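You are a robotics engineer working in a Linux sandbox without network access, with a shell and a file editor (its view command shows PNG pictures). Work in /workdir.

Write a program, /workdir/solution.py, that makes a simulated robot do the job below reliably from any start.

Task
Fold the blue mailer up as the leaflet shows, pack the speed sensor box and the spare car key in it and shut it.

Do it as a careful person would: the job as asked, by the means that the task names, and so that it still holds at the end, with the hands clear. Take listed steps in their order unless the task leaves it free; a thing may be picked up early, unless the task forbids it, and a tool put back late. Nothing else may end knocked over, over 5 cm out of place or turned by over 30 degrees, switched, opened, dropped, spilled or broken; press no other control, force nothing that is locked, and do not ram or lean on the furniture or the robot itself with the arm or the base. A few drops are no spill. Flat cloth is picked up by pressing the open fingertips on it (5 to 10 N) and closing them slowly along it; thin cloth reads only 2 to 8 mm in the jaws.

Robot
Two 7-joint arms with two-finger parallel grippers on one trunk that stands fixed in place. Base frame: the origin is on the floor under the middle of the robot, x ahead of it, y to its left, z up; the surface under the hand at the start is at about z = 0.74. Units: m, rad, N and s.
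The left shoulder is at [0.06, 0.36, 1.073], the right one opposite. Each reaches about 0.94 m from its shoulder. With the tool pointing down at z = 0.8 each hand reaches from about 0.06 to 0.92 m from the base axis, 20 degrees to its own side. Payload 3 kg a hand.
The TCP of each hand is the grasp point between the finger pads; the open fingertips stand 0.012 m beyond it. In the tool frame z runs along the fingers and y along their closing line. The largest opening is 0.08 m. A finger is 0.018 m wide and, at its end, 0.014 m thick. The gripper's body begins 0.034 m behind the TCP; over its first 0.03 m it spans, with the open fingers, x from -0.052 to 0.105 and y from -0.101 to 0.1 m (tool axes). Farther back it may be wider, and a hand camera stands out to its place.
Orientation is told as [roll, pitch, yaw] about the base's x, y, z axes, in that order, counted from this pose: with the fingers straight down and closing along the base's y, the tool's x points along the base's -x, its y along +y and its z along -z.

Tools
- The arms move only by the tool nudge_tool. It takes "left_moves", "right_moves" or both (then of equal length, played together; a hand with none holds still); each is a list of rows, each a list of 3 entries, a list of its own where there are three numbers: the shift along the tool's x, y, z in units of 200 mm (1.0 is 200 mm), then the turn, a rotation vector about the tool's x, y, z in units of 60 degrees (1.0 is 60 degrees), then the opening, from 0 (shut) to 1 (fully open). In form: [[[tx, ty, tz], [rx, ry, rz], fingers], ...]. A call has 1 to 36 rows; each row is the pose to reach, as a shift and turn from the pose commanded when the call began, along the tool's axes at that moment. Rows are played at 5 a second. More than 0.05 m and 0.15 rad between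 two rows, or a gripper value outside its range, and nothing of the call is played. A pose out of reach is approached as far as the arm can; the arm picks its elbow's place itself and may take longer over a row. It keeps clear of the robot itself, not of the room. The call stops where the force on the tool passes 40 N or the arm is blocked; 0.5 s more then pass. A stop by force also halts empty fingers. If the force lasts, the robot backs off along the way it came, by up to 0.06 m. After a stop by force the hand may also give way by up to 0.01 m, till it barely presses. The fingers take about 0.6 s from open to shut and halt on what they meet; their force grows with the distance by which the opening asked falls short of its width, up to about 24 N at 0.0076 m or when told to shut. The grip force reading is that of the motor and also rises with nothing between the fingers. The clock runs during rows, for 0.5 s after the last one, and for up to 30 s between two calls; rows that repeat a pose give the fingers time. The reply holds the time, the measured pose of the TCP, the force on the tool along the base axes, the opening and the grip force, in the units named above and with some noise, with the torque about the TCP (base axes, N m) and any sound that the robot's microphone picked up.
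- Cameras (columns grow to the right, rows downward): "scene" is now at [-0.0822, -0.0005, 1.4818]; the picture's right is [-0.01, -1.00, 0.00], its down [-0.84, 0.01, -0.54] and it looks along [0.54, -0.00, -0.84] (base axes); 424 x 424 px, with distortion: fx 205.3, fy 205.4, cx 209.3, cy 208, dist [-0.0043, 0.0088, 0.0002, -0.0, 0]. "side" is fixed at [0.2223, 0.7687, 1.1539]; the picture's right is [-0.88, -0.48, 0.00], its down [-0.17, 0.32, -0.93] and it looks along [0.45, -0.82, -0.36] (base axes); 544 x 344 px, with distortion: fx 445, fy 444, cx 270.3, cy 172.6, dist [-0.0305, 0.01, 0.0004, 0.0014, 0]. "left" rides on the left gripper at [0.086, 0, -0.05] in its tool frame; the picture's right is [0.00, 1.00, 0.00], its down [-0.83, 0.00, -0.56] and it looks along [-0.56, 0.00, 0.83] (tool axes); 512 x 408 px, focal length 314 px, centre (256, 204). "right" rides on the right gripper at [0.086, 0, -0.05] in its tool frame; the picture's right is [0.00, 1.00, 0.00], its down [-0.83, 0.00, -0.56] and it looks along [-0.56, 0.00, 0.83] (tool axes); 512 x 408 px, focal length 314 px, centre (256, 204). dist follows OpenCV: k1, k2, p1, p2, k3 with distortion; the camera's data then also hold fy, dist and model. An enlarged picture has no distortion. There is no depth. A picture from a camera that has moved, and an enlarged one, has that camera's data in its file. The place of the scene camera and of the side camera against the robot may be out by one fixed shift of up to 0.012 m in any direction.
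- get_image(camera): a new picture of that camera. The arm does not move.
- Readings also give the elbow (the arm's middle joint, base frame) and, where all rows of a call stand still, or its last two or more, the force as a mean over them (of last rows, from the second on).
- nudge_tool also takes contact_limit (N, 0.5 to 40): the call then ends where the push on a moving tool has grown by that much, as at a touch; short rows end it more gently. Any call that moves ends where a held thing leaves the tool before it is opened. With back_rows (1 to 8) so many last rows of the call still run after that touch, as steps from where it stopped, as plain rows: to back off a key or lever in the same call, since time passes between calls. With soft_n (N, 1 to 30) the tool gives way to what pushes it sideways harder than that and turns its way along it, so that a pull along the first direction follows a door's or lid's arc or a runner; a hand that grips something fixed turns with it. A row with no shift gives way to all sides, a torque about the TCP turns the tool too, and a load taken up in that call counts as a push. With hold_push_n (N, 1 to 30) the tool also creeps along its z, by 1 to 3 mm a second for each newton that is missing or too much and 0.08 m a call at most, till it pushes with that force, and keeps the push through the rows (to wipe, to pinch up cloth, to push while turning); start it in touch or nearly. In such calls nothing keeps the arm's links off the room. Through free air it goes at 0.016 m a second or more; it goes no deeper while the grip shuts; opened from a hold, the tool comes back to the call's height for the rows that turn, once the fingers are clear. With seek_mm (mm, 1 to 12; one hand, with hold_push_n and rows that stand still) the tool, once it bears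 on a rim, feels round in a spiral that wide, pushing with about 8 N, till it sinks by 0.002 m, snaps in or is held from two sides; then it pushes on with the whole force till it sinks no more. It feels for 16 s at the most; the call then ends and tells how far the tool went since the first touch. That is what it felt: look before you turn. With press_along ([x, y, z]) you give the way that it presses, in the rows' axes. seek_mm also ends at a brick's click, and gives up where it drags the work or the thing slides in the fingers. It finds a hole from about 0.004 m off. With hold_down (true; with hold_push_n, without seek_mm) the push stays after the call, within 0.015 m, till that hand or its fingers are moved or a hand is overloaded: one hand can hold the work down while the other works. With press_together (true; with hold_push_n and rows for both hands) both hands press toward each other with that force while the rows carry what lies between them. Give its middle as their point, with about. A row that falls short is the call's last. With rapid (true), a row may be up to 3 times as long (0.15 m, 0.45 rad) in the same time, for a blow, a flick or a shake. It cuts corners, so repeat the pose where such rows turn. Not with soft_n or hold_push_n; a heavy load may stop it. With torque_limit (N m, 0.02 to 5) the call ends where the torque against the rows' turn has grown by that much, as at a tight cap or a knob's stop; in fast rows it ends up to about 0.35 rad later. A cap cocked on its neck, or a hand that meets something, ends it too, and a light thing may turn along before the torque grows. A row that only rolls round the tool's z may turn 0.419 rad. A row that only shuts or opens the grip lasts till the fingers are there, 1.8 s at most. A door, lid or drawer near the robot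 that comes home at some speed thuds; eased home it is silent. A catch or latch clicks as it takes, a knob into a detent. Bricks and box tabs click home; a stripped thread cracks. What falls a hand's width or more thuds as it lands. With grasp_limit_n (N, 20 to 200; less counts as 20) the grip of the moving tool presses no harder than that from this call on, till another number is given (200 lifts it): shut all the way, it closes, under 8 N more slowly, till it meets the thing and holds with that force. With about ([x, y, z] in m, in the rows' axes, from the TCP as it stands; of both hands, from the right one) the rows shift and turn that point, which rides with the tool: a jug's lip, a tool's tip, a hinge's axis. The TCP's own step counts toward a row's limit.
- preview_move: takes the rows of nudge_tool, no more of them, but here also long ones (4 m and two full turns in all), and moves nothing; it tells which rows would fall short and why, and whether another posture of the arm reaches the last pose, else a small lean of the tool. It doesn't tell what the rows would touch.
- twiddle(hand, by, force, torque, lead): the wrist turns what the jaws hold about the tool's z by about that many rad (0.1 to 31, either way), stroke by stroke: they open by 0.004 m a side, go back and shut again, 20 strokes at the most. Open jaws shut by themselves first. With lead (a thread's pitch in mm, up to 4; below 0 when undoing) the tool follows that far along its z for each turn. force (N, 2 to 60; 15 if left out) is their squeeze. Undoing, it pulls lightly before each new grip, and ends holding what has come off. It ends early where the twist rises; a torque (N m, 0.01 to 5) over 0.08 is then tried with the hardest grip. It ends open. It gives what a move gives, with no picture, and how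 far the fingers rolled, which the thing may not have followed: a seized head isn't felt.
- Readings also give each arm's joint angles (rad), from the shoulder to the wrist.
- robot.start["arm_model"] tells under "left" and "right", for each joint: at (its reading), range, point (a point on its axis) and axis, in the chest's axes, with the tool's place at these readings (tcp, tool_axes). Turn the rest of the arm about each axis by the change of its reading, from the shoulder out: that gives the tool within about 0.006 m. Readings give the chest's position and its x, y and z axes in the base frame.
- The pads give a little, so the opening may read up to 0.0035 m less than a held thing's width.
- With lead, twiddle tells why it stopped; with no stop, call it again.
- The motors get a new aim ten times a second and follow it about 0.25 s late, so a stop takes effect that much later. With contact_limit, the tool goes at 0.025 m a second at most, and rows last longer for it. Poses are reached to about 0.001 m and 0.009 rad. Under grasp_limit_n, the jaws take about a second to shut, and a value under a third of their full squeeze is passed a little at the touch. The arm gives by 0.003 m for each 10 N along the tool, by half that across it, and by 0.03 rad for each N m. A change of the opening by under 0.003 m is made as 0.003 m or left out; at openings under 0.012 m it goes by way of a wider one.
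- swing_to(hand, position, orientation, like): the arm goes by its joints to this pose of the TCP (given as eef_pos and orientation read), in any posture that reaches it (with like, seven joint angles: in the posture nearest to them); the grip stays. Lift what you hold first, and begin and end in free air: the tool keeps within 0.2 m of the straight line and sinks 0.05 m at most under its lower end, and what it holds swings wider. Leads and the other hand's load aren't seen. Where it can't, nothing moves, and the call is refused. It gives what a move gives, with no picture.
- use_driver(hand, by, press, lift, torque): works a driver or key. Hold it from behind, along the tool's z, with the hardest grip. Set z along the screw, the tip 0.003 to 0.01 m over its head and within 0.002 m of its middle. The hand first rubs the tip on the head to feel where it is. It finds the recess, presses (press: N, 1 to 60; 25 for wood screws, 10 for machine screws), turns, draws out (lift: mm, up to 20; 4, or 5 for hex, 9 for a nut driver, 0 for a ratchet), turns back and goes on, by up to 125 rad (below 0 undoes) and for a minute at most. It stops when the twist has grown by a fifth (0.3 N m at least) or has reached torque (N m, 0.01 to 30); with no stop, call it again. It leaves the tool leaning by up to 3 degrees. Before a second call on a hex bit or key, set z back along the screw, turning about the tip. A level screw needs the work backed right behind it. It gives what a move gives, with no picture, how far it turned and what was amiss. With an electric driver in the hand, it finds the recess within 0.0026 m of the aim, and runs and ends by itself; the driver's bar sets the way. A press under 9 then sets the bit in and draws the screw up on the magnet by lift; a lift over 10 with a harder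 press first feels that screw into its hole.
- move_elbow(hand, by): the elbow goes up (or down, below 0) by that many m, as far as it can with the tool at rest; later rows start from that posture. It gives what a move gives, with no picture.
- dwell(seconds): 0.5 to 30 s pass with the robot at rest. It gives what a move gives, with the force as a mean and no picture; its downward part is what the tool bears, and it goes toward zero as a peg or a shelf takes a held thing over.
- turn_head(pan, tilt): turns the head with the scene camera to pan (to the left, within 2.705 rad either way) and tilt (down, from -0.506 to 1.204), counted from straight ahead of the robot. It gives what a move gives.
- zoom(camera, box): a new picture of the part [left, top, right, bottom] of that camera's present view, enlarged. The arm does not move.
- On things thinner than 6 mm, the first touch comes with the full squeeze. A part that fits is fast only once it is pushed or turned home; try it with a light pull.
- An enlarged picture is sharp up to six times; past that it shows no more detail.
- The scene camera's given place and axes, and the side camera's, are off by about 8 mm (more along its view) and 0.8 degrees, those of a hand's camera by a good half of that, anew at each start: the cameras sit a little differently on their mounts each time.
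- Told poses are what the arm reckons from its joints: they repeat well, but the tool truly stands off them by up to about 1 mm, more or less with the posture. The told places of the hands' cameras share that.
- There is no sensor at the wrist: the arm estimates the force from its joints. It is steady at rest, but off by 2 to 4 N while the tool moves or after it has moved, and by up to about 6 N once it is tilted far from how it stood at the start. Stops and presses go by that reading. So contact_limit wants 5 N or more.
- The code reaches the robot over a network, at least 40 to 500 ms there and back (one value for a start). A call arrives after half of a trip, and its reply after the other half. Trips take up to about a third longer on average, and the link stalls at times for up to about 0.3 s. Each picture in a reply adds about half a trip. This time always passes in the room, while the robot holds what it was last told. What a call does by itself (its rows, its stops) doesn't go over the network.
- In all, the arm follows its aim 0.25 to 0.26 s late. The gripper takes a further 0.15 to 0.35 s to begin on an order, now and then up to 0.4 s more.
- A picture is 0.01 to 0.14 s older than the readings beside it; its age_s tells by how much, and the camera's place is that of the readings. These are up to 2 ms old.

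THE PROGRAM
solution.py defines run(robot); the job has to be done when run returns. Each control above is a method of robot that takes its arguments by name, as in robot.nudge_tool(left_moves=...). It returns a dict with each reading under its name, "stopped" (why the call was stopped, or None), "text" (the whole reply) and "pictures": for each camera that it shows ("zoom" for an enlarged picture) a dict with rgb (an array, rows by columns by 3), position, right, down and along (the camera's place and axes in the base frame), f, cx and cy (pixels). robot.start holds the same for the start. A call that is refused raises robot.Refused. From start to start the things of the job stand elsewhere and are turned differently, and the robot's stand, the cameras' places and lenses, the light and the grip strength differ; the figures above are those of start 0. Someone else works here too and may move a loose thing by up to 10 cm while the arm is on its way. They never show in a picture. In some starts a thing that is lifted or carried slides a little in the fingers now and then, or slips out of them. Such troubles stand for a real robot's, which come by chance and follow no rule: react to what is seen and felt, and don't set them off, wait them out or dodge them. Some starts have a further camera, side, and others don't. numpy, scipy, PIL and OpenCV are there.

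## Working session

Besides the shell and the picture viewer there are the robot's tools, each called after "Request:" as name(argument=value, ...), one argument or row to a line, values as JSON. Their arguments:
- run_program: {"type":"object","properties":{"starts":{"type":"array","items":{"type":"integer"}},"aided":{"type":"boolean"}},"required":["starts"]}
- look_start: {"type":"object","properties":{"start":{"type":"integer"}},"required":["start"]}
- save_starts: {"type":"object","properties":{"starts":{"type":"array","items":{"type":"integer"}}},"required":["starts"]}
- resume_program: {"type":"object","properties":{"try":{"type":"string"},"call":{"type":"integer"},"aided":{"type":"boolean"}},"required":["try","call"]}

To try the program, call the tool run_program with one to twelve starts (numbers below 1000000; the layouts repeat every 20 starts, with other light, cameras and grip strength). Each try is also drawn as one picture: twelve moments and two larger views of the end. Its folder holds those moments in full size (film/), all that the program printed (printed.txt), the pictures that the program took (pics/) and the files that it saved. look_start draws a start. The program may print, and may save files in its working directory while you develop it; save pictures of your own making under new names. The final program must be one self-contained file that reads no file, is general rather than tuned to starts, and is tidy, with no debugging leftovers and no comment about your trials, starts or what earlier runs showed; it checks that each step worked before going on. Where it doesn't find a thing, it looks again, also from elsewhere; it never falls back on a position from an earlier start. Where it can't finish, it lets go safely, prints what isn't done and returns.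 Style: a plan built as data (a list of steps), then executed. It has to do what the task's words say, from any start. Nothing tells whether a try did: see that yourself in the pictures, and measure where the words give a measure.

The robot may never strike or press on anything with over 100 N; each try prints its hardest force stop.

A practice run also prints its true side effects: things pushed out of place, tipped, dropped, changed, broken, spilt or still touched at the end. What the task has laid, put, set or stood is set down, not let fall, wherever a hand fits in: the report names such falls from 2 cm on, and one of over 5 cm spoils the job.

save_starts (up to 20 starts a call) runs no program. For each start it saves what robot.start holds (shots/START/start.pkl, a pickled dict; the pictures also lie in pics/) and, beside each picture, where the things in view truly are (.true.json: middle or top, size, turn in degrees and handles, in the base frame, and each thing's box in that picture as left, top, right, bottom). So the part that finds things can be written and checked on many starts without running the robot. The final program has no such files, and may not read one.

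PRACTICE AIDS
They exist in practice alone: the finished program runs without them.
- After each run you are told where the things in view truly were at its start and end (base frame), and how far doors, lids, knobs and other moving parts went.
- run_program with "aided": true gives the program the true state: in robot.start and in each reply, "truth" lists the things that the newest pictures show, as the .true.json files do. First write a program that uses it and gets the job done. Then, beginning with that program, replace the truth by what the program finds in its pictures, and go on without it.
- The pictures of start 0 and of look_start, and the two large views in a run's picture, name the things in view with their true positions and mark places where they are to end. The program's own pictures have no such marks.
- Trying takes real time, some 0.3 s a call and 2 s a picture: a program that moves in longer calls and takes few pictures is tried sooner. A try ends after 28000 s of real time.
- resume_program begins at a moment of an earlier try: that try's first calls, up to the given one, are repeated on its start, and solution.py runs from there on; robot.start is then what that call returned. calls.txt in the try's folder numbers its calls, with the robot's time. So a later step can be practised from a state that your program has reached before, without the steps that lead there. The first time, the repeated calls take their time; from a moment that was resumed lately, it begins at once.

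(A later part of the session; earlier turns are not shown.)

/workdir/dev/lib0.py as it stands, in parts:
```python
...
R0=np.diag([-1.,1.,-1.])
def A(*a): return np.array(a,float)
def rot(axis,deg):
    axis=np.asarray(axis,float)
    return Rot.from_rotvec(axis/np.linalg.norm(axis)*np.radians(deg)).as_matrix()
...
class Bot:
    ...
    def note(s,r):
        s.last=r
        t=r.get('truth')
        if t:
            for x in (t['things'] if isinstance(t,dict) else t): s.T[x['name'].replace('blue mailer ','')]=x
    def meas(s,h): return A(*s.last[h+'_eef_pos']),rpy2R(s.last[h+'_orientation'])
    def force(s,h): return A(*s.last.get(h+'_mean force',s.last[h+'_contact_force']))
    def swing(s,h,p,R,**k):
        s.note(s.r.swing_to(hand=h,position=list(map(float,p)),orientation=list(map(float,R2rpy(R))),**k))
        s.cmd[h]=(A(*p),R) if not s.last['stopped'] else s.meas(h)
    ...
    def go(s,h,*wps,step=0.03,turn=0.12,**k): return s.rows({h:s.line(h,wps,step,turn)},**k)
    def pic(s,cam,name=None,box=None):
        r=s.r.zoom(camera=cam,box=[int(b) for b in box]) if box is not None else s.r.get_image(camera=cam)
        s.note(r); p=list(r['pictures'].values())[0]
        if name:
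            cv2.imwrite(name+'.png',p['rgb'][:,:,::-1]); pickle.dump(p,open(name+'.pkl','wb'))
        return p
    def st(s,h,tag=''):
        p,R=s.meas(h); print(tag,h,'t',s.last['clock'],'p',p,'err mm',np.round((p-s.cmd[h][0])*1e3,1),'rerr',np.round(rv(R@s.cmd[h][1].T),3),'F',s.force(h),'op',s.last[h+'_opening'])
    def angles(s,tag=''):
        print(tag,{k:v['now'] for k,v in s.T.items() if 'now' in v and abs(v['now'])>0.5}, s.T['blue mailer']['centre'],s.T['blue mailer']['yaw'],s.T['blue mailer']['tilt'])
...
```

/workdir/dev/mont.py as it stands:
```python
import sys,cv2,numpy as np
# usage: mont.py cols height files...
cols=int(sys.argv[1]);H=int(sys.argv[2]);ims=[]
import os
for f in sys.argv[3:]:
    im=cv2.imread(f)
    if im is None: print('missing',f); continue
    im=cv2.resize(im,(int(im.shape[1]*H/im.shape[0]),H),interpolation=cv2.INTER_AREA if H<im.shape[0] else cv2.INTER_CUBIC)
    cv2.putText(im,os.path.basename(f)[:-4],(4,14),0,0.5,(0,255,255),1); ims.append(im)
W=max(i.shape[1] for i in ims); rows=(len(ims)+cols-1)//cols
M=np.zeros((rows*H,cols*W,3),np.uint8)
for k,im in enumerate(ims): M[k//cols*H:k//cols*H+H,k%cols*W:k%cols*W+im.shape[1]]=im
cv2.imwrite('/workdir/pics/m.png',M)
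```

Request:
run_program(
  starts=[17],
  aided=true,
)

```text
start 17: the program ran to its end; ended at 41 s after 37 calls; force stops 1, the hardest at 40 N; side effects: pp mailer is still touched; picture: runs/005_start17/film.png
truly, at the start (base frame, m): blue mailer middle [0.588, 0.063, 0.741], turned -89.0 degrees; speed sensor box middle [0.503, 0.408, 0.75], turned 7.0 degrees; blue mailer inside top [0.592, 0.063, 0.743], turned -89.0 degrees; spare car key middle [0.597, -0.227, 0.748], turned -106.0 degrees; blue mailer right inner wall middle [0.59, -0.123, 0.741], turned to -0.0 degrees (shut 90.0, open 0.0); blue mailer right wall top middle [0.589, -0.09, 0.741], turned to -0.0 degrees (shut 90.0, open 0.0); blue mailer right outer wall middle [0.589, -0.056, 0.741], turned to -0.0 degrees (shut 90.0, open 0.0); blue mailer right front ear middle [0.508, -0.046, 0.741], turned to -0.0 degrees (shut 90.0, open 0.0); blue mailer right back ear middle [0.669, -0.044, 0.741], turned to 0.0 degrees (shut 90.0, open 0.0); blue mailer left inner wall middle [0.585, 0.248, 0.741], turned to -0.0 degrees (shut 90.0, open 0.0); blue mailer front wall middle [0.506, 0.062, 0.741], turned to 0.0 degrees (shut 90.0, open 0.0); blue mailer left wall top middle [0.586, 0.215, 0.741], turned to -0.0 degrees (shut 90.0, open 0.0); blue mailer right lid wing middle [0.751, -0.035, 0.741], turned to 0.0 degrees (shut 90.0, open 0.0); blue mailer back wall middle [0.67, 0.064, 0.741], turned to -0.0 degrees (shut 90.0, open 0.0); blue mailer left outer wall middle [0.586, 0.182, 0.741], turned to -0.0 degrees (shut 90.0, open 0.0); blue mailer left front ear middle [0.506, 0.169, 0.741], turned to -0.0 degrees (shut 90.0, open 0.0)
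truly, at the end (base frame, m): blue mailer middle [0.589, 0.064, 0.741], turned -89.0 degrees; speed sensor box middle [0.503, 0.408, 0.75], turned 7.0 degrees; blue mailer inside top [0.593, 0.064, 0.743], turned -89.0 degrees; spare car key middle [0.597, -0.227, 0.748], turned -106.0 degrees; blue mailer right outer wall middle [0.591, -0.055, 0.742], turned to 0.0 degrees (shut 90.0, open 0.0); blue mailer right back ear middle [0.671, -0.042, 0.742], turned to 0.0 degrees (shut 90.0, open 0.0); blue mailer left front ear middle [0.507, 0.171, 0.742], turned to 0.0 degrees (shut 90.0, open 0.0); blue mailer front wall middle [0.508, 0.063, 0.742], turned to 0.0 degrees (shut 90.0, open 0.0); blue mailer right wall top middle [0.591, -0.089, 0.742], turned to -0.0 degrees (shut 90.0, open 0.0); blue mailer back wall middle [0.671, 0.065, 0.741], turned to -0.0 degrees (shut 90.0, open 0.0); blue mailer right front ear middle [0.51, -0.044, 0.742], turned to 0.0 degrees (shut 90.0, open 0.0); blue mailer right inner wall middle [0.591, -0.122, 0.742], turned to -0.0 degrees (shut 90.0, open 0.0); blue mailer left outer wall middle [0.588, 0.183, 0.742], turned to 0.0 degrees (shut 90.0, open 0.0); blue mailer right lid wing middle [0.753, -0.033, 0.742], turned to 0.0 degrees (shut 90.0, open 0.0); blue mailer lid middle [0.752, 0.066, 0.741], turned to 0.0 degrees (shut 90.0, open 0.0); blue mailer left wall top middle [0.587, 0.217, 0.742], turned to -0.1 degrees (shut 90.0, open 0.0)
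truly, parts that move: blue mailer right inner wall turns from 90 (shut) to 0 (open) degrees: -0 at the start, -0 to -0 on the way, -0 at the end; blue mailer right wall top turns from 90 (shut) to 0 (open) degrees: -0 at the start, -0 to -0 on the way, -0 at the end; blue mailer right outer wall turns from 90 (shut) to 0 (open) degrees: -0 at the start, -0 to -0 on the way, 0 at the end; blue mailer right front ear turns from 90 (shut) to 0 (open) degrees: -0 at the start, -0 to -0 on the way, 0 at the end; blue mailer right back ear turns from 90 (shut) to 0 (open) degrees: 0 at the start, 0 to 0 on the way, 0 at the end; blue mailer left inner wall turns from 90 (shut) to 0 (open) degrees: -0 at the start, -0 to 0.1 on the way, 0.1 at the end; blue mailer front wall turns from 90 (shut) to 0 (open) degrees: 0 at the start, 0 to 0 on the way, 0 at the end; blue mailer left wall top turns from 90 (shut) to 0 (open) degrees: -0 at the start, -0.1 to -0 on the way, -0.1 at the end
55 [-4.5  1.4 15. ]
   stopped: stopped in row 1 (right hand): the force on the tool changed by as much as was asked; the commanded pose now lies on the row's line, as far along as the tool got
touch right t 27.3 p [ 0.6086 -0.0066  0.7577] err mm [0. 0. 0.] rerr [0. 0. 0.] F [-1.2  0.   0.5] op 0.0
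hold right t 28.8 p [ 0.6094 -0.0051  0.7575] err mm [ 0.8  1.5 -0.2] rerr [-0.001 -0.004 -0.001] F [-3.92 -4.4  12.12] op 0.0
ght_eef_pos: [0.6094, -0.0051, 0.7575]
right_orientation: [-0.004, -0.346, 1.581]
right_contact_force: [-4.3, -5.0, 13.7]
right_mean force: [-3.92, -4.4, 12.12]
right_still pressing with: 15
right_wrist_torque: [-0.1, -0.21, -0.21]
right_opening: 0.0
right_finger_force: 25.9
right_joint angles: [-0.309, 1.112, 0.853, 1.815, -0.901, 0.52, -0.621]
right_elbow: [0.3721, -0.3939, 1.164]
right joints allow a turn about the tool's z of: [3.84, -3.142]
chest position: [-0.0002, -0.0002, 1.073]
chest axes: [[1.0, 0.0, 0.0004], [0.0, 1.0, 0.0001], [-0.0004, -0.0001, 1.0]]
head pan, tilt: [0.091, 0.834]
   stopped: stopped in row 8 (left hand): the force on the tool passed its limit at 40 N (the readings are from after the stop); the commanded pose is now the measured one
 left t 31.4 p [0.458  0.1165 0.753 ] err mm [0. 0. 0.] rerr [0. 0. 0.] F [ 1.5 -0.1 -0.5] op 0.0007
-128 left t 32.7 p [0.4584 0.117  0.7526] err mm [-1.1  0.2 -0.2] rerr [0. 0. 0.] F [ 0.3 -0.4 -0.7] op 0.0
-127 left t 33.6 p [0.4596 0.1169 0.7526] err mm [-0.9  0.1 -0.2] rerr [0. 0. 0.] F [-0.6  0.4 -1.1] op 0.0
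-126 left t 34.5 p [0.4604 0.117  0.7526] err mm [-1.1  0.2 -0.2] rerr [0. 0. 0.] F [-0.7  1.5 -1.9] op 0.0
-125 left t 35.4 p [0.4614 0.1171 0.7527] err mm [-1.1  0.3 -0.1] rerr [0. 0. 0.] F [-0.4  0.2 -1.6] op 0.0
 {} [0.589, 0.064, 0.741] -89.0 0
3 left t 36.7 p [0.4614 0.117  0.7555] err mm [-1.2  0.2 -0.4] rerr [0. 0. 0.] F [ 0.5 -0.9 -0.2] op 0.0
 {} [0.589, 0.064, 0.741] -89.0 0
6 left t 37.6 p [0.4618 0.1172 0.7584] err mm [-1.   0.4 -0.7] rerr [0. 0. 0.] F [-0.7 -0.1 -0.5] op 0.0
 {} [0.589, 0.064, 0.741] -89.0 0
10 left t 38.5 p [0.4628 0.1171 0.7623] err mm [-0.6  0.3 -0.9] rerr [0. 0. 0.] F [-0.8 -0.3 -0.3] op 0.0
 {} [0.589, 0.064, 0.741] -89.0 0
15 left t 39.5 p [0.4637 0.1175 0.7677] err mm [-0.8  0.7 -0.6] rerr [0. 0. 0.] F [ 1.4 -0.3 -1.7] op 0.0
 {} [0.589, 0.064, 0.741] -89.0 0
20 left t 40.4 p [0.4654 0.1171 0.773 ] err mm [-0.7  0.3 -0.3] rerr [0. 0. 0.] F [ 0.1 -2.3 -2. ] op 0.0
 {} [0.589, 0.064, 0.741] -89.0 0
 {} [0.589, 0.064, 0.741] -89.0 0
```

```bash
cd /workdir/runs/005_start17; head -22 printed.txt; python3 ../../dev/mont.py 3 408 a0.png a1.png a2.png
```

```text
above left t 9.3 p [0.5848 0.3229 0.7622] err mm [-0.7 -0.1  0.2] rerr [ 0.002 -0.002 -0.001] F [ 2.4 -1.1  0.9] op 0.0
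15 0.7544 [ 0.8 -0.2  0.9]
14 0.7546 [ 0.8 -0.4  0.8]
13 0.7532 [ 1.  -0.9 -0.3]
12 0.7528 [ 1.1 -1.2  2.7]
11 0.7527 [ 0.1 -0.9  6.8]
10 0.7527 [-0.7 -0.6  8.7]
9 0.7527 [-1.3 -0.5 11.1]
above left t 18.0 p [0.5868 0.2427 0.7623] err mm [ 0.5 -0.3  0.3] rerr [ 0.004 -0.002  0.   ] F [ 2.4 -0.2  0.2] op 0.0
15 0.7556 [-0.6 -0.1  2.7]
14 0.7556 [-0.7  0.1  4. ]
13 0.7556 [-1.7  0.4  6.9]
12 0.7555 [-2.5  0.6  9.2]
11 0.7555 [-3.2  0.9 11.5]
10 0.7555 [-4.5  1.4 15. ]
   stopped: stopped in row 1 (right hand): the force on the tool changed by as much as was asked; the commanded pose now lies on the row's line, as far along as the tool got
touch right t 27.3 p [ 0.6086 -0.0066  0.7577] err mm [0. 0. 0.] rerr [0. 0. 0.] F [-1.2  0.   0.5] op 0.0
hold right t 28.8 p [ 0.6094 -0.0051  0.7575] err mm [ 0.8  1.5 -0.2] rerr [-0.001 -0.004 -0.001] F [-3.92 -4.4  12.12] op 0.0
ght_eef_pos: [0.6094, -0.0051, 0.7575]
right_orientation: [-0.004, -0.346, 1.581]
right_contact_force: [-4.3, -5.0, 13.7]
right_mean force: [-3.92, -4.4, 12.12]
```

View /workdir/pics/m.png

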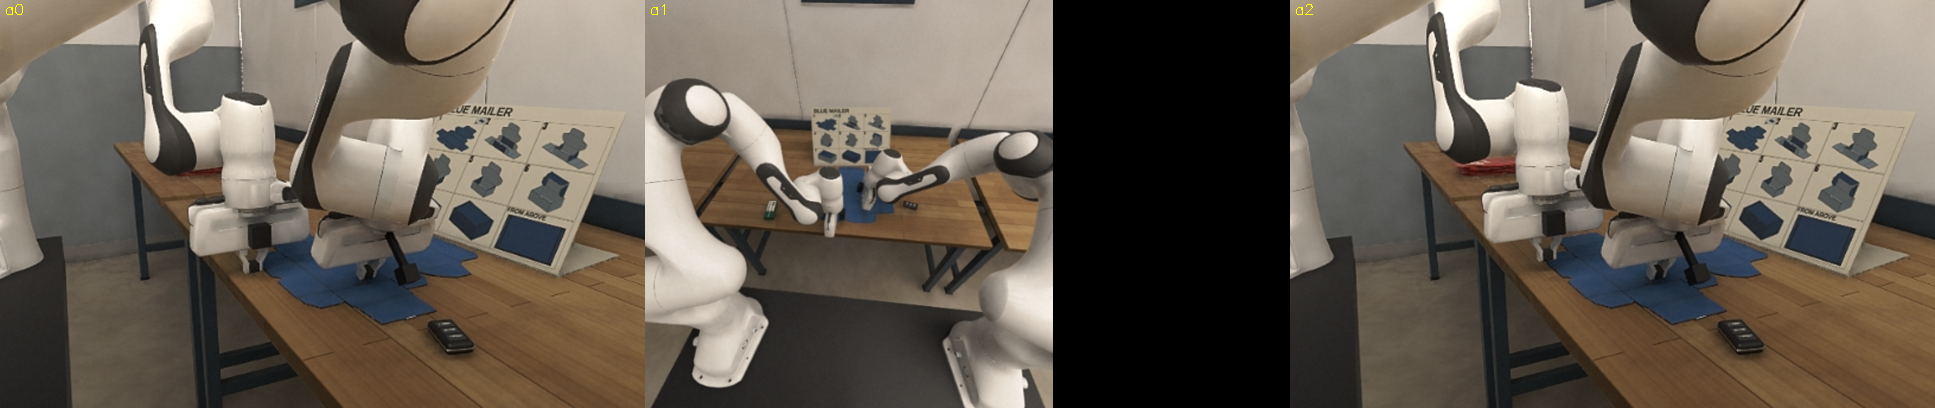

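```bash
cd /workdir/dev; tail -12 ../runs/005_start17/calls.txt | tr '\n' ';'; cat > e2.py <<'E'
def run(robot):
    b=Bot(robot)
    c=A(0.5895,0.064,0.74); Q=rot(Z,0.55)
    W=lambda u,v,z:c+Q@A(u,v,z)/1e3
    b.pic('scene'); b.angles()
    b.cmd['left']=(A(0.4625,0.1168,0.7528),b.cmd['left'][1])
    u=-127
    for i in range(10):
        u+=1
        b.go('left',W(u,53,13.0)); b.st('left',u)
        if b.force('left')[0]<-5:break
    r=61; off=-51.5-r-u
    for a in[3,6,10,15,20,25,30]:
        b.go('left',W(-51.5-r*np.cos(np.radians(a))-off,53,13+r*np.sin(np.radians(a)))); b.st('left',a); b.angles()
    b.pic('side','a2')
    for u,z in[(-105,45),(-90,45),(-75,45),(-65,45)]:
        b.go('left',W(u,53,z)); b.st('left',u); b.angles()
    b.pic('side','a3');b.angles()
    b.go('left',W(-135,53,45));b.angles()
    b.note(robot.dwell(seconds=5));b.angles()
    b.note(robot.dwell(seconds=20));b.angles()
    b.pic('side','a4');b.angles()
E
cat lib0.py e2.py > ../solution.py
```

```text
26 31.6 s get_image;27 32.7 s nudge_tool;28 33.6 s nudge_tool;29 34.5 s nudge_tool;30 35.4 s nudge_tool;31 35.7 s get_image;32 36.7 s nudge_tool;33 37.6 s nudge_tool;34 38.5 s nudge_tool;35 39.5 s nudge_tool;36 40.4 s nudge_tool;37 40.6 s get_image;
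```

Request:
resume_program(
  try="005_start17",
  call=30,
  aided=true,
)

```text
start 17: the program ran to its end; ended at 84 s after 28 calls; force stops 1, the hardest at 40 N; side effects: pp mailer is still touched; picture: runs/006_start17/film.png
truly, at the start (base frame, m): blue mailer middle [0.588, 0.063, 0.741], turned -89.0 degrees; speed sensor box middle [0.503, 0.408, 0.75], turned 7.0 degrees; blue mailer inside top [0.592, 0.063, 0.743], turned -89.0 degrees; spare car key middle [0.597, -0.227, 0.748], turned -106.0 degrees; blue mailer right inner wall middle [0.59, -0.123, 0.741], turned to -0.0 degrees (shut 90.0, open 0.0); blue mailer right wall top middle [0.589, -0.09, 0.741], turned to -0.0 degrees (shut 90.0, open 0.0); blue mailer right outer wall middle [0.589, -0.056, 0.741], turned to -0.0 degrees (shut 90.0, open 0.0); blue mailer right front ear middle [0.508, -0.046, 0.741], turned to -0.0 degrees (shut 90.0, open 0.0); blue mailer right back ear middle [0.669, -0.044, 0.741], turned to 0.0 degrees (shut 90.0, open 0.0); blue mailer left inner wall middle [0.585, 0.248, 0.741], turned to -0.0 degrees (shut 90.0, open 0.0); blue mailer front wall middle [0.506, 0.062, 0.741], turned to 0.0 degrees (shut 90.0, open 0.0); blue mailer left wall top middle [0.586, 0.215, 0.741], turned to -0.0 degrees (shut 90.0, open 0.0); blue mailer right lid wing middle [0.751, -0.035, 0.741], turned to 0.0 degrees (shut 90.0, open 0.0); blue mailer back wall middle [0.67, 0.064, 0.741], turned to -0.0 degrees (shut 90.0, open 0.0); blue mailer left outer wall middle [0.586, 0.182, 0.741], turned to -0.0 degrees (shut 90.0, open 0.0); blue mailer left front ear middle [0.506, 0.169, 0.741], turned to -0.0 degrees (shut 90.0, open 0.0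)
truly, at the end (base frame, m): blue mailer middle [0.598, 0.063, 0.741], turned -91.0 degrees; speed sensor box middle [0.503, 0.408, 0.75], turned 7.0 degrees; blue mailer inside top [0.602, 0.063, 0.743], turned -91.0 degrees; spare car key middle [0.597, -0.227, 0.748], turned -106.0 degrees; blue mailer right outer wall middle [0.596, -0.056, 0.742], turned to 0.0 degrees (shut 90.0, open 0.0); blue mailer right back ear middle [0.677, -0.046, 0.742], turned to 0.0 degrees (shut 90.0, open 0.0); blue mailer right wall top middle [0.596, -0.09, 0.742], turned to -0.0 degrees (shut 90.0, open 0.0); blue mailer front wall middle [0.517, 0.064, 0.742], turned to 0.8 degrees (shut 90.0, open 0.0); blue mailer left front ear middle [0.519, 0.172, 0.742], turned to 0.0 degrees (shut 90.0, open 0.0); blue mailer back wall middle [0.68, 0.062, 0.741], turned to -0.0 degrees (shut 90.0, open 0.0); blue mailer right front ear middle [0.516, -0.043, 0.742], turned to 0.0 degrees (shut 90.0, open 0.0); blue mailer right inner wall middle [0.595, -0.123, 0.742], turned to -0.0 degrees (shut 90.0, open 0.0); blue mailer right lid wing middle [0.759, -0.039, 0.742], turned to 0.0 degrees (shut 90.0, open 0.0); blue mailer lid middle [0.761, 0.06, 0.741], turned to 0.0 degrees (shut 90.0, open 0.0); blue mailer left outer wall middle [0.6, 0.182, 0.742], turned to 0.0 degrees (shut 90.0, open 0.0); blue mailer left wall top middle [0.601, 0.216, 0.742], turned to -0.1 degrees (shut 90.0, open 0.0)
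truly, parts that move: blue mailer right inner wall turns from 90 (shut) to 0 (open) degrees: -0 at the start, -0 to -0 on the way, -0 at the end; blue mailer right wall top turns from 90 (shut) to 0 (open) degrees: -0 at the start, -0 to -0 on the way, -0 at the end; blue mailer right outer wall turns from 90 (shut) to 0 (open) degrees: -0 at the start, -0 to -0 on the way, 0 at the end; blue mailer right front ear turns from 90 (shut) to 0 (open) degrees: -0 at the start, -0 to -0 on the way, 0 at the end; blue mailer right back ear turns from 90 (shut) to 0 (open) degrees: 0 at the start, 0 to 0 on the way, 0 at the end; blue mailer left inner wall turns from 90 (shut) to 0 (open) degrees: -0 at the start, -0 to 0.1 on the way, 0.1 at the end; blue mailer front wall turns from 90 (shut) to 0 (open) degrees: 0 at the start, 0 to 0.8 on the way, 0.8 at the end; blue mailer left wall top turns from 90 (shut) to 0 (open) degrees: -0 at the start, -0.1 to -0 on the way, -0.1 at the end
mm [-1.2  1.2 -0.1] rerr [0. 0. 0.] F [ 0.6 -2.1  0. ] op 0.0
-120 left t 42.2 p [0.4676 0.1159 0.7529] err mm [-1.4  0.1 -0.1] rerr [0. 0. 0.] F [ 0.5 -0.9 -1.5] op 0.0
-119 left t 43.2 p [0.4687 0.1158 0.7529] err mm [-1.3 -0.1 -0.1] rerr [0. 0. 0.] F [ 0.5 -0.8 -0.4] op 0.0
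-118 left t 44.1 p [0.4697 0.1164 0.7531] err mm [-1.3  0.5  0.1] rerr [0. 0. 0.] F [ 0.1  0.2 -1. ] op 0.0
-117 left t 45.0 p [0.4706 0.1165 0.7531] err mm [-1.4  0.6  0.1] rerr [0. 0. 0.] F [0.5 1.3 0. ] op 0.0
3 left t 46.0 p [0.4714 0.1167 0.7555] err mm [-0.7  0.8 -0.7] rerr [0. 0. 0.] F [-0.8  1.  -1.6] op 0.0
 {'front wall': 0.8} [0.597, 0.062, 0.742] -91.0 0
6 left t 46.9 p [0.4716 0.117  0.7585] err mm [-0.7  1.1 -0.9] rerr [0. 0. 0.] F [-0.3  1.1 -1.4] op 0.0
 {'front wall': 0.8} [0.597, 0.062, 0.741] -91.0 0
10 left t 47.8 p [0.4716 0.1169 0.7632] err mm [-1.3  1.  -0.4] rerr [0. 0. 0.] F [ 1.5 -1.2 -0.3] op 0.0
 {'front wall': 0.8} [0.597, 0.062, 0.741] -91.0 0
15 left t 48.7 p [0.4731 0.1166 0.7685] err mm [-1.   0.7 -0.3] rerr [0. 0. 0.] F [ 1.4  1.  -0.1] op 0.0
 {'front wall': 0.8} [0.598, 0.062, 0.741] -91.0 0
20 left t 49.7 p [0.4752 0.1171 0.7735] err mm [-0.5  1.2 -0.4] rerr [0. 0. 0.] F [-0.4 -0.9 -2.1] op 0.0
 {'front wall': 0.8} [0.598, 0.062, 0.742] -91.0 0
25 left t 50.6 p [0.4775 0.1163 0.7785] err mm [-0.2  0.4 -0.3] rerr [0. 0. 0.] F [ 2.2 -1.6 -0.9] op 0.0
 {'front wall': 0.8} [0.598, 0.063, 0.741] -91.0 0
30 left t 51.5 p [0.4794 0.1159 0.7829] err mm [-0.8 -0.1 -0.6] rerr [0. 0. 0.] F [ 0.1 -1.5 -1.5] op 0.0
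 {'front wall': 0.8} [0.598, 0.063, 0.741] -91.0 0
-105 left t 52.8 p [0.4836 0.1162 0.7845] err mm [-0.4  0.2 -0.5] rerr [0. 0. 0.] F [-0.6  1.  -1.5] op 0.0
 {'front wall': 0.8} [0.598, 0.063, 0.741] -91.0 0
-90 left t 53.7 p [0.4981 0.1171 0.7848] err mm [-0.9  1.  -0.2] rerr [-0.     0.001  0.   ] F [ 0.4 -0.5 -1.6] op 0.0
 {'front wall': 0.8} [0.598, 0.063, 0.741] -91.0 0
-75 left t 54.6 p [0.5128 0.1171 0.7845] err mm [-1.2  0.8 -0.5] rerr [-0.     0.001  0.   ] F [ 0.2 -0.1  0.6] op 0.0
 {'front wall': 0.8} [0.598, 0.063, 0.741] -91.0 0
-65 left t 55.6 p [0.523  0.1169 0.7849] err mm [-1.   0.5 -0.1] rerr [0. 0. 0.] F [-0.2 -0.1  1.1] op 0.0
 {'front wall': 0.8} [0.598, 0.063, 0.741] -91.0 0
 {'front wall': 0.8} [0.598, 0.063, 0.741] -91.0 0
 {'front wall': 0.8} [0.598, 0.063, 0.741] -91.0 0
 {'front wall': 0.8} [0.598, 0.063, 0.741] -91.0 0
 {'front wall': 0.8} [0.598, 0.063, 0.741] -91.0 0
 {'front wall': 0.8} [0.598, 0.063, 0.741] -91.0 0
```

```bash
cd /workdir/dev; cat >> lib0.py <<'E'
def frame(b):
    m=b.T['blue mailer']; return A(m['centre'][0],m['centre'][1],0.74),rot(Z,m['yaw']+90)
def ang(b,*names): return [b.T[n]['now'] if n in b.T else None for n in names]
def short(b,h,tag,*names):
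    p,R=b.meas(h); print(tag,'err',np.round((p-b.cmd[h][0])*1e3,1),'F',np.round(b.force(h),1),ang(b,*names))
E
cat > e2.py <<'E'
def run(robot):
    b=Bot(robot)
    c=A(0.588,0.063,0.74); Q=rot(Z,0.55)
    W=lambda u,v,z:c+Q@A(u,v,z)/1e3
    RL=Q@rot(Z,-90)@R0; RR=Q@rot(X,20)@rot(Z,90)@R0
    b.swing('left',W(-130,55,100),RL); b.go('left',(None,None,0))
    b.swing('right',W(20,-70,100),RR); b.go('right',(None,None,0))
    b.go('right',W(20,-70,24))
    b.go('right',W(20,-70,12),step=0.004); b.st('right','touch')
    b.go('left',W(-131,55,20)); b.go('left',W(-131,55,13),step=0.003); b.st('left')
    b.pic('scene'); b.angles()
    u=-128
    for i in range(8):
        u+=1
        b.go('left',W(u,55,13.0)); short(b,'left',u)
        if b.force('left')[0]<-5:break
    r=61; off=-51.5-r-u
    for a in[3,6,10,15,20,25,30]:
        b.go('left',W(-51.5-r*np.cos(np.radians(a))-off,55,13+r*np.sin(np.radians(a)))); short(b,'left',a,'front wall')
    b.pic('side','a2')
    for u,z in[(-105,45),(-90,45),(-75,45),(-65,45)]:
        b.go('left',W(u,55,z)); short(b,'left',u,'front wall')
    b.pic('side','a3');b.angles()
    b.go('left',W(-135,55,45));b.angles()
    b.note(robot.dwell(seconds=5));b.angles()
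    b.note(robot.dwell(seconds=20));b.angles()
    b.pic('side','a4');b.angles()
E
cat lib0.py e2.py > ../solution.py
```

```text
(no output)
```

Request:
run_program(
  starts=[17],
  aided=true,
)

```text
start 17: the program ran to its end; ended at 58 s after 32 calls; force stops 0; side effects: pp mailer is still touched; picture: runs/007_start17/film.png
truly, at the start (base frame, m): blue mailer middle [0.588, 0.063, 0.741], turned -89.0 degrees; speed sensor box middle [0.503, 0.408, 0.75], turned 7.0 degrees; blue mailer inside top [0.592, 0.063, 0.743], turned -89.0 degrees; spare car key middle [0.597, -0.227, 0.748], turned -106.0 degrees; blue mailer right inner wall middle [0.59, -0.123, 0.741], turned to -0.0 degrees (shut 90.0, open 0.0); blue mailer right wall top middle [0.589, -0.09, 0.741], turned to -0.0 degrees (shut 90.0, open 0.0); blue mailer right outer wall middle [0.589, -0.056, 0.741], turned to -0.0 degrees (shut 90.0, open 0.0); blue mailer right front ear middle [0.508, -0.046, 0.741], turned to -0.0 degrees (shut 90.0, open 0.0); blue mailer right back ear middle [0.669, -0.044, 0.741], turned to 0.0 degrees (shut 90.0, open 0.0); blue mailer left inner wall middle [0.585, 0.248, 0.741], turned to -0.0 degrees (shut 90.0, open 0.0); blue mailer front wall middle [0.506, 0.062, 0.741], turned to 0.0 degrees (shut 90.0, open 0.0); blue mailer left wall top middle [0.586, 0.215, 0.741], turned to -0.0 degrees (shut 90.0, open 0.0); blue mailer right lid wing middle [0.751, -0.035, 0.741], turned to 0.0 degrees (shut 90.0, open 0.0); blue mailer back wall middle [0.67, 0.064, 0.741], turned to -0.0 degrees (shut 90.0, open 0.0); blue mailer left outer wall middle [0.586, 0.182, 0.741], turned to -0.0 degrees (shut 90.0, open 0.0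); blue mailer left front ear middle [0.506, 0.169, 0.741], turned to -0.0 degrees (shut 90.0, open 0.0)
truly, at the end (base frame, m): blue mailer middle [0.59, 0.063, 0.741], turned -90.0 degrees; speed sensor box middle [0.503, 0.408, 0.75], turned 7.0 degrees; blue mailer inside top [0.594, 0.063, 0.743], turned -90.0 degrees; spare car key middle [0.597, -0.227, 0.748], turned -106.0 degrees; blue mailer right outer wall middle [0.59, -0.056, 0.742], turned to 0.1 degrees (shut 90.0, open 0.0); blue mailer right back ear middle [0.671, -0.045, 0.742], turned to 0.1 degrees (shut 90.0, open 0.0); blue mailer right wall top middle [0.59, -0.09, 0.742], turned to -0.0 degrees (shut 90.0, open 0.0); blue mailer front wall middle [0.509, 0.063, 0.742], turned to 0.6 degrees (shut 90.0, open 0.0); blue mailer left front ear middle [0.51, 0.171, 0.742], turned to -0.0 degrees (shut 90.0, open 0.0); blue mailer back wall middle [0.672, 0.063, 0.741], turned to 0.0 degrees (shut 90.0, open 0.0); blue mailer right front ear middle [0.51, -0.044, 0.742], turned to 0.0 degrees (shut 90.0, open 0.0); blue mailer right inner wall middle [0.59, -0.123, 0.742], turned to -0.0 degrees (shut 90.0, open 0.0); blue mailer right lid wing middle [0.753, -0.037, 0.742], turned to 0.1 degrees (shut 90.0, open 0.0); blue mailer left outer wall middle [0.591, 0.182, 0.742], turned to 0.0 degrees (shut 90.0, open 0.0); blue mailer lid middle [0.753, 0.063, 0.741], turned to -0.0 degrees (shut 90.0, open 0.0); blue mailer left wall top middle [0.591, 0.216, 0.742], turned to -0.0 degrees (shut 90.0, open 0.0)
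truly, parts that move: blue mailer right inner wall turns from 90 (shut) to 0 (open) degrees: -0 at the start, -0 to -0 on the way, -0 at the end; blue mailer right wall top turns from 90 (shut) to 0 (open) degrees: -0 at the start, -0 to -0 on the way, -0 at the end; blue mailer right outer wall turns from 90 (shut) to 0 (open) degrees: -0 at the start, -0 to 0.1 on the way, 0.1 at the end; blue mailer right front ear turns from 90 (shut) to 0 (open) degrees: -0 at the start, -0 to -0 on the way, 0 at the end; blue mailer right back ear turns from 90 (shut) to 0 (open) degrees: 0 at the start, 0 to 0.1 on the way, 0.1 at the end; blue mailer left inner wall turns from 90 (shut) to 0 (open) degrees: -0 at the start, -0 to -0 on the way, -0 at the end; blue mailer front wall turns from 90 (shut) to 0 (open) degrees: 0 at the start, 0 to 4.9 on the way, 0.6 at the end; blue mailer left wall top turns from 90 (shut) to 0 (open) degrees: -0 at the start, -0 to -0 on the way, -0 at the end
touch right t 10.4 p [ 0.6086 -0.0071  0.7574] err mm [-0.1 -0.3  5.4] rerr [-0.002 -0.003 -0.   ] F [-3.  -4.  10.1] op 0.0
 left t 13.1 p [0.4562 0.1163 0.753 ] err mm [-0.3 -0.4  0. ] rerr [ 0.002 -0.002 -0.001] F [ 2.8 -0.1  0.4] op 0.0
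 {} [0.588, 0.063, 0.741] -89.0 0
-127 err [-0.2 -0.2  0.3] F [1.7 0.3 0.5] []
-126 err [-0.2  0.   0.5] F [ 0.9  0.5 -0.6] []
-125 err [-0.7  0.1  0.5] F [ 0.3  1.4 -0.5] []
-124 err [-0.7  0.6  0.2] F [-4.1  1.   0.4] []
-123 err [-1.6  0.5  0.2] F [-4.2  2.4 -0.9] []
-122 err [-1.7  0.5  0.3] F [-5.1  1.7 -0.6] []
3 err [-0.7  0.7 -0.4] F [-3.7  2.3 -2.8] [2.3]
6 err [-0.8  0.7 -0.9] F [-2.1  2.5 -2.5] [4.9]
10 err [-0.5 -0.  -0.3] F [ 0.2  0.8 -0.9] [0.7]
15 err [-0.4 -0.   0. ] F [ 1.2 -0.5  0.1] [0.7]
20 err [-0.7 -0.2 -0.1] F [0.5 0.  0.3] [0.7]
25 err [-0.2  0.2  0.2] F [-0.3 -1.1 -2. ] [0.7]
30 err [-0.3  0.3  0.4] F [-0.5 -0.6 -0.6] [0.7]
-105 err [-0.1  0.2  0.4] F [0.9 0.4 0.8] [0.7]
-90 err [-0.6 -0.6  0.3] F [-1.1 -1.6  0.7] [0.7]
-75 err [-0.3 -0.4  0. ] F [0.3 0.  0.2] [0.7]
-65 err [ 0.1  0.  -0.2] F [ 1.4 -0.6 -0.6] [0.7]
 {'front wall': 0.7} [0.59, 0.063, 0.741] -90.0 0
 {'front wall': 0.7} [0.59, 0.063, 0.741] -90.0 0
 {'front wall': 0.7} [0.59, 0.063, 0.741] -90.0 0
 {'front wall': 0.6} [0.59, 0.063, 0.741] -90.0 0
 {'front wall': 0.6} [0.59, 0.063, 0.741] -90.0 0
```

```bash
cd /workdir/dev; cat > e2.py <<'E'
def run(robot):
    b=Bot(robot)
    c=A(0.588,0.063,0.74); Q=rot(Z,0.55)
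    W=lambda u,v,z:c+Q@A(u,v,z)/1e3
    b.pic('scene')
    b.cmd['right']=(W(20,-70,12),Q@rot(X,20)@rot(Z,90)@R0)
    b.cmd['left']=(W(-131,55,13),Q@rot(Z,-90)@R0)
    b.go('right',W(20,-70,7),step=0.004); b.st('right','touch')
    b.go('left',W(-122,55,13.0),step=0.003); short(b,'left',0)
    r=61; off=-51.5-r+122
    for a in[3,6,10,15,20,25,30]:
        b.go('left',W(-51.5-r*np.cos(np.radians(a))-off+a*0.15,55,13+r*np.sin(np.radians(a)))); short(b,'left',a,'front wall')
    b.pic('side','a2')
    for u,z in[(-105,45),(-90,45),(-75,45),(-65,45)]:
        b.go('left',W(u,55,z)); short(b,'left',u,'front wall')
    b.pic('side','a3');b.angles()
    b.go('left',W(-135,55,45));b.angles()
    b.note(robot.dwell(seconds=5));b.angles()
    b.note(robot.dwell(seconds=20));b.angles()
    b.pic('side','a4');b.angles()
E
cat lib0.py e2.py > ../solution.py; head -12 ../runs/007_start17/calls.txt | tr '\n' ';'
```

```text
1 1.8 s swing_to;2 3.4 s nudge_tool;3 5.8 s swing_to;4 7.5 s nudge_tool;5 8.9 s nudge_tool;6 10.4 s nudge_tool;7 11.7 s nudge_tool;8 13.1 s nudge_tool;9 13.3 s get_image;10 14.3 s nudge_tool;11 15.3 s nudge_tool;12 16.2 s nudge_tool;
```

Request:
resume_program(
  try="007_start17",
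  call=8,
  aided=true,
)

```text
start 17: the program ran to its end; ended at 55 s after 20 calls; force stops 0; side effects: pp mailer is still touched; picture: runs/008_start17/film.png
truly, at the start (base frame, m): blue mailer middle [0.588, 0.063, 0.741], turned -89.0 degrees; speed sensor box middle [0.503, 0.408, 0.75], turned 7.0 degrees; blue mailer inside top [0.592, 0.063, 0.743], turned -89.0 degrees; spare car key middle [0.597, -0.227, 0.748], turned -106.0 degrees; blue mailer right inner wall middle [0.59, -0.123, 0.741], turned to -0.0 degrees (shut 90.0, open 0.0); blue mailer right wall top middle [0.589, -0.09, 0.741], turned to -0.0 degrees (shut 90.0, open 0.0); blue mailer right outer wall middle [0.589, -0.056, 0.741], turned to -0.0 degrees (shut 90.0, open 0.0); blue mailer right front ear middle [0.508, -0.046, 0.741], turned to -0.0 degrees (shut 90.0, open 0.0); blue mailer right back ear middle [0.669, -0.044, 0.741], turned to 0.0 degrees (shut 90.0, open 0.0); blue mailer left inner wall middle [0.585, 0.248, 0.741], turned to -0.0 degrees (shut 90.0, open 0.0); blue mailer front wall middle [0.506, 0.062, 0.741], turned to 0.0 degrees (shut 90.0, open 0.0); blue mailer left wall top middle [0.586, 0.215, 0.741], turned to -0.0 degrees (shut 90.0, open 0.0); blue mailer right lid wing middle [0.751, -0.035, 0.741], turned to 0.0 degrees (shut 90.0, open 0.0); blue mailer back wall middle [0.67, 0.064, 0.741], turned to -0.0 degrees (shut 90.0, open 0.0); blue mailer left outer wall middle [0.586, 0.182, 0.741], turned to -0.0 degrees (shut 90.0, open 0.0); blue mailer left front ear middle [0.506, 0.169, 0.741], turned to -0.0 degrees (shut 90.0, open 0.0)
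truly, at the end (base frame, m): blue mailer middle [0.591, 0.064, 0.741], turned -90.0 degrees; speed sensor box middle [0.503, 0.408, 0.75], turned 7.0 degrees; blue mailer inside top [0.595, 0.064, 0.743], turned -90.0 degrees; spare car key middle [0.597, -0.227, 0.748], turned -106.0 degrees; blue mailer right outer wall middle [0.59, -0.055, 0.742], turned to 0.1 degrees (shut 90.0, open 0.0); blue mailer right back ear middle [0.671, -0.044, 0.742], turned to 0.1 degrees (shut 90.0, open 0.0); blue mailer right wall top middle [0.59, -0.089, 0.742], turned to -0.0 degrees (shut 90.0, open 0.0); blue mailer front wall middle [0.509, 0.065, 0.742], turned to 0.0 degrees (shut 90.0, open 0.0); blue mailer left front ear middle [0.511, 0.172, 0.742], turned to -0.0 degrees (shut 90.0, open 0.0); blue mailer back wall middle [0.673, 0.063, 0.742], turned to 0.0 degrees (shut 90.0, open 0.0); blue mailer right front ear middle [0.51, -0.043, 0.742], turned to 0.0 degrees (shut 90.0, open 0.0); blue mailer right inner wall middle [0.589, -0.122, 0.742], turned to -0.0 degrees (shut 90.0, open 0.0); blue mailer right lid wing middle [0.753, -0.037, 0.742], turned to 0.1 degrees (shut 90.0, open 0.0); blue mailer lid middle [0.754, 0.062, 0.742], turned to -0.0 degrees (shut 90.0, open 0.0); blue mailer left outer wall middle [0.592, 0.183, 0.742], turned to 0.0 degrees (shut 90.0, open 0.0); blue mailer left wall top middle [0.592, 0.217, 0.742], turned to -0.0 degrees (shut 90.0, open 0.0)
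truly, parts that move: blue mailer right inner wall turns from 90 (shut) to 0 (open) degrees: -0 at the start, -0 to -0 on the way, -0 at the end; blue mailer right wall top turns from 90 (shut) to 0 (open) degrees: -0 at the start, -0 to -0 on the way, -0 at the end; blue mailer right outer wall turns from 90 (shut) to 0 (open) degrees: -0 at the start, -0 to 0.1 on the way, 0.1 at the end; blue mailer right front ear turns from 90 (shut) to 0 (open) degrees: -0 at the start, -0 to -0 on the way, 0 at the end; blue mailer right back ear turns from 90 (shut) to 0 (open) degrees: 0 at the start, 0 to 0.1 on the way, 0.1 at the end; blue mailer left inner wall turns from 90 (shut) to 0 (open) degrees: -0 at the start, -0 to -0 on the way, -0 at the end; blue mailer front wall turns from 90 (shut) to 0 (open) degrees: 0 at the start, 0 to 7.9 on the way, 0 at the end; blue mailer left wall top turns from 90 (shut) to 0 (open) degrees: -0 at the start, -0 to -0 on the way, -0 at the end
touch right t 14.5 p [ 0.609  -0.0069  0.7571] err mm [ 0.3 -0.1 10.1] rerr [-0.002 -0.005  0.001] F [-6.6 -6.4 21.2] op 0.0
0 err [-1.8  1.1  0.3] F [-3.3  2.7 -0.1] []
3 err [-2.2  1.2 -0.6] F [-2.8  2.1 -1.8] [2.3]
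6 err [-2.2  1.3 -1.4] F [-4.4  3.5 -2.1] [4.5]
10 err [-2.6  0.8 -1.8] F [-4.   2.3 -2.6] [7.9]
15 err [-0.3 -0.1  0.2] F [-0.2 -0.3 -0.6] [0.0]
20 err [-0.8  0.   0.6] F [ 0.7  0.4 -1.3] [0.0]
25 err [-0.4  0.5  0.4] F [ 1.6 -1.4 -0.4] [0.0]
30 err [-0.1  0.2  0.1] F [ 1.  -0.2 -0.8] [0.0]
-105 err [-0.5 -0.2  0. ] F [ 0.4 -0.3  0.8] [0.0]
-90 err [-0.2 -0.6  0.5] F [ 2.   0.5 -0.1] [0.0]
-75 err [-0.1  0.4  0. ] F [ 0.2  0.9 -0.7] [0.0]
-65 err [-0.6 -0.2  0.5] F [-0.5 -0.1  1. ] [0.0]
 {} [0.591, 0.064, 0.741] -91.0 0
 {} [0.591, 0.064, 0.741] -91.0 0
 {} [0.591, 0.064, 0.741] -91.0 0
 {} [0.591, 0.064, 0.741] -90.0 0
 {} [0.591, 0.064, 0.741] -90.0 0
```

```bash
cd /workdir/dev; cat > e2.py <<'E'
def run(robot):
    b=Bot(robot)
    c=A(0.588,0.063,0.74); Q=rot(Z,0.55)
    W=lambda u,v,z:c+Q@A(u,v,z)/1e3
    b.pic('scene')
    b.cmd['right']=(W(20,-70,12),Q@rot(X,20)@rot(Z,90)@R0)
    b.cmd['left']=(W(-131,55,13),Q@rot(Z,-90)@R0)
    b.go('right',W(20,-70,7),step=0.004); b.st('right','touch')
    RL=Q@rot(Y,-5)@rot(Z,-90)@R0
    print(RL)
    sg=-np.sign(RL[0,1]); tip=A(0,0.04*sg,0.0125)
    P=lambda u,z:W(u,55,z)-RL@tip
    b.go('left',W(-131,55,30),(P(-117,20),RL,1)); b.go('left',P(-117,1.6),step=0.004); short(b,'left','down')
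    for u in[-113,-112,-111,-110]:
        b.go('left',P(u,1.6),step=0.003); short(b,'left',u)
    r=61
    for a in[3,6,10,15,20,25,30,40]:
        b.go('left',P(-51.5-r*np.cos(np.radians(a))+2.5+a*0.05,1.6+r*np.sin(np.radians(a)))); short(b,'left',a,'front wall')
    b.pic('side','a2')
    for u,z in[(-85,40),(-70,40),(-60,40),(-52,40)]:
        b.go('left',P(u,z)); short(b,'left',u,'front wall')
    b.pic('side','a3');b.angles()
    for u,z in[(-60,40),(-70,40),(-80,35),(-90,30),(-105,25),(-118,20)]:
        b.go('left',P(u,z)); short(b,'left',u,'front wall')
    b.note(robot.dwell(seconds=5));b.angles()
    b.note(robot.dwell(seconds=20));b.angles()
    b.pic('side','a4');b.angles()
E
cat lib0.py e2.py > ../solution.py
```

```text
(no output)
```

Request:
resume_program(
  try="007_start17",
  call=8,
  aided=true,
)

```text
start 17: the program ran to its end; ended at 67 s after 31 calls; force stops 0; side effects: pp mailer is still touched; picture: runs/009_start17/film.png
truly, at the start (base frame, m): blue mailer middle [0.588, 0.063, 0.741], turned -89.0 degrees; speed sensor box middle [0.503, 0.408, 0.75], turned 7.0 degrees; blue mailer inside top [0.592, 0.063, 0.743], turned -89.0 degrees; spare car key middle [0.597, -0.227, 0.748], turned -106.0 degrees; blue mailer right inner wall middle [0.59, -0.123, 0.741], turned to -0.0 degrees (shut 90.0, open 0.0); blue mailer right wall top middle [0.589, -0.09, 0.741], turned to -0.0 degrees (shut 90.0, open 0.0); blue mailer right outer wall middle [0.589, -0.056, 0.741], turned to -0.0 degrees (shut 90.0, open 0.0); blue mailer right front ear middle [0.508, -0.046, 0.741], turned to -0.0 degrees (shut 90.0, open 0.0); blue mailer right back ear middle [0.669, -0.044, 0.741], turned to 0.0 degrees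 (shut 90.0, open 0.0); blue mailer left inner wall middle [0.585, 0.248, 0.741], turned to -0.0 degrees (shut 90.0, open 0.0); blue mailer front wall middle [0.506, 0.062, 0.741], turned to 0.0 degrees (shut 90.0, open 0.0); blue mailer left wall top middle [0.586, 0.215, 0.741], turned to -0.0 degrees (shut 90.0, open 0.0); blue mailer right lid wing middle [0.751, -0.035, 0.741], turned to 0.0 degrees (shut 90.0, open 0.0); blue mailer back wall middle [0.67, 0.064, 0.741], turned to -0.0 degrees (shut 90.0, open 0.0); blue mailer left outer wall middle [0.586, 0.182, 0.741], turned to -0.0 degrees (shut 90.0, open 0.0); blue mailer left front ear middle [0.506, 0.169, 0.741], turned to -0.0 degrees (shut 90.0, open 0.0)
truly, at the end (base frame, m): blue mailer middle [0.589, 0.064, 0.741], turned -90.0 degrees; speed sensor box middle [0.503, 0.408, 0.75], turned 7.0 degrees; blue mailer inside top [0.593, 0.064, 0.743], turned -90.0 degrees; spare car key middle [0.597, -0.227, 0.748], turned -106.0 degrees; blue mailer right outer wall middle [0.59, -0.055, 0.742], turned to 0.0 degrees (shut 90.0, open 0.0); blue mailer left front ear middle [0.509, 0.171, 0.742], turned to 0.0 degrees (shut 90.0, open 0.0); blue mailer front wall middle [0.508, 0.064, 0.742], turned to 1.1 degrees (shut 90.0, open 0.0); blue mailer right back ear middle [0.67, -0.043, 0.742], turned to 0.0 degrees (shut 90.0, open 0.0); blue mailer right wall top middle [0.59, -0.089, 0.742], turned to -0.0 degrees (shut 90.0, open 0.0); blue mailer back wall middle [0.672, 0.064, 0.741], turned to 0.0 degrees (shut 90.0, open 0.0); blue mailer right front ear middle [0.509, -0.044, 0.742], turned to 0.0 degrees (shut 90.0, open 0.0); blue mailer left outer wall middle [0.589, 0.183, 0.742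], turned to -0.0 degrees (shut 90.0, open 0.0); blue mailer right inner wall middle [0.59, -0.122, 0.742], turned to -0.0 degrees (shut 90.0, open 0.0); blue mailer left wall top middle [0.589, 0.217, 0.742], turned to 0.0 degrees (shut 90.0, open 0.0); blue mailer right lid wing middle [0.752, -0.035, 0.742], turned to 0.0 degrees (shut 90.0, open 0.0); blue mailer left inner wall middle [0.589, 0.25, 0.742], turned to -0.0 degrees (shut 90.0, open 0.0)
truly, parts that move: blue mailer right inner wall turns from 90 (shut) to 0 (open) degrees: -0 at the start, -0 to -0 on the way, -0 at the end; blue mailer right wall top turns from 90 (shut) to 0 (open) degrees: -0 at the start, -0 to -0 on the way, -0 at the end; blue mailer right outer wall turns from 90 (shut) to 0 (open) degrees: -0 at the start, -0 to -0 on the way, 0 at the end; blue mailer right front ear turns from 90 (shut) to 0 (open) degrees: -0 at the start, -0 to -0 on the way, 0 at the end; blue mailer right back ear turns from 90 (shut) to 0 (open) degrees: 0 at the start, 0 to 0 on the way, 0 at the end; blue mailer left inner wall turns from 90 (shut) to 0 (open) degrees: -0 at the start, -0 to -0 on the way, -0 at the end; blue mailer front wall turns from 90 (shut) to 0 (open) degrees: 0 at the start, 0 to 1.2 on the way, 1.1 at the end; blue mailer left wall top turns from 90 (shut) to 0 (open) degrees: -0 at the start, -0 to -0 on the way, 0 at the end
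touch right t 14.5 p [ 0.609  -0.0069  0.7571] err mm [ 0.3 -0.1 10.1] rerr [-0.002 -0.005  0.001] F [-6.6 -6.4 21.2] op 0.0
[[-9.59916346e-03  9.96148800e-01  8.71517272e-02]
 [ 9.99953927e-01  9.56263575e-03  8.36622221e-04]
 [-1.93524625e-17  8.71557427e-02 -9.96194698e-01]]
down err [-0.2  0.2  0.2] F [ 1.4 -0.9 -0.7] []
-113 err [-0.5  0.4 -0. ] F [-0.7 -0.5 -0.5] []
-112 err [-0.6  0.3  0.5] F [-0.6 -0.9  0. ] []
-111 err [-1.4  0.4  0.6] F [-1.8 -0.5  0. ] []
-110 err [-1.1  0.5 -0.1] F [-2.8 -0.7  0.5] []
3 err [-0.1  0.4  0.4] F [ 0.6 -0.9  0.1] [1.2]
6 err [-0.5  0.4 -0.1] F [ 0.3 -1.1 -0.1] [1.2]
10 err [-0.1  0.3 -0. ] F [ 1.1 -2.7 -1. ] [1.2]
15 err [-0.2  0.5  0.4] F [-1.2 -1.2 -1.1] [1.2]
20 err [-0.  -0.3  0.1] F [-0.1 -0.7 -0.2] [1.2]
25 err [-0.8 -0.6  0.2] F [ 1.4 -2.2 -1. ] [1.2]
30 err [-0.   0.1  0.6] F [ 0.7 -1.8  2. ] [1.2]
40 err [-0.5 -0.7  0.8] F [ 1.7 -1.4 -2.1] [1.2]
-85 err [-0.8  0.   0.3] F [ 0.8 -0.7 -0.3] [1.2]
-70 err [-0.3 -0.6  0.1] F [ 0.9 -1.7  0.6] [1.2]
-60 err [-0.3 -0.1  1. ] F [ 1.  -1.3  0.6] [1.2]
-52 err [-0.5  0.3 -0.3] F [ 0.3  0.6 -1.4] [1.2]
 {'front wall': 1.2} [0.589, 0.064, 0.741] -90.0 0
-60 err [-0.1  0.   0.4] F [-0.1 -0.9  0.1] [1.2]
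-70 err [-0.8 -0.3  1. ] F [ 1.1 -2.3  0.4] [1.2]
-80 err [-0.8  0.2  0.7] F [1.5 0.4 0. ] [1.1]
-90 err [-0.  -0.1  0.6] F [ 0.9 -0.8 -1.2] [1.1]
-105 err [0.1 0.4 0.4] F [ 0.5  1.2 -1. ] [1.1]
-118 err [ 0.2 -0.1  0.4] F [ 0.7 -0.4 -0.3] [1.1]
 {'front wall': 1.1} [0.589, 0.064, 0.741] -90.0 0
 {'front wall': 1.1} [0.589, 0.064, 0.741] -90.0 0
 {'front wall': 1.1} [0.589, 0.064, 0.741] -90.0 0
```

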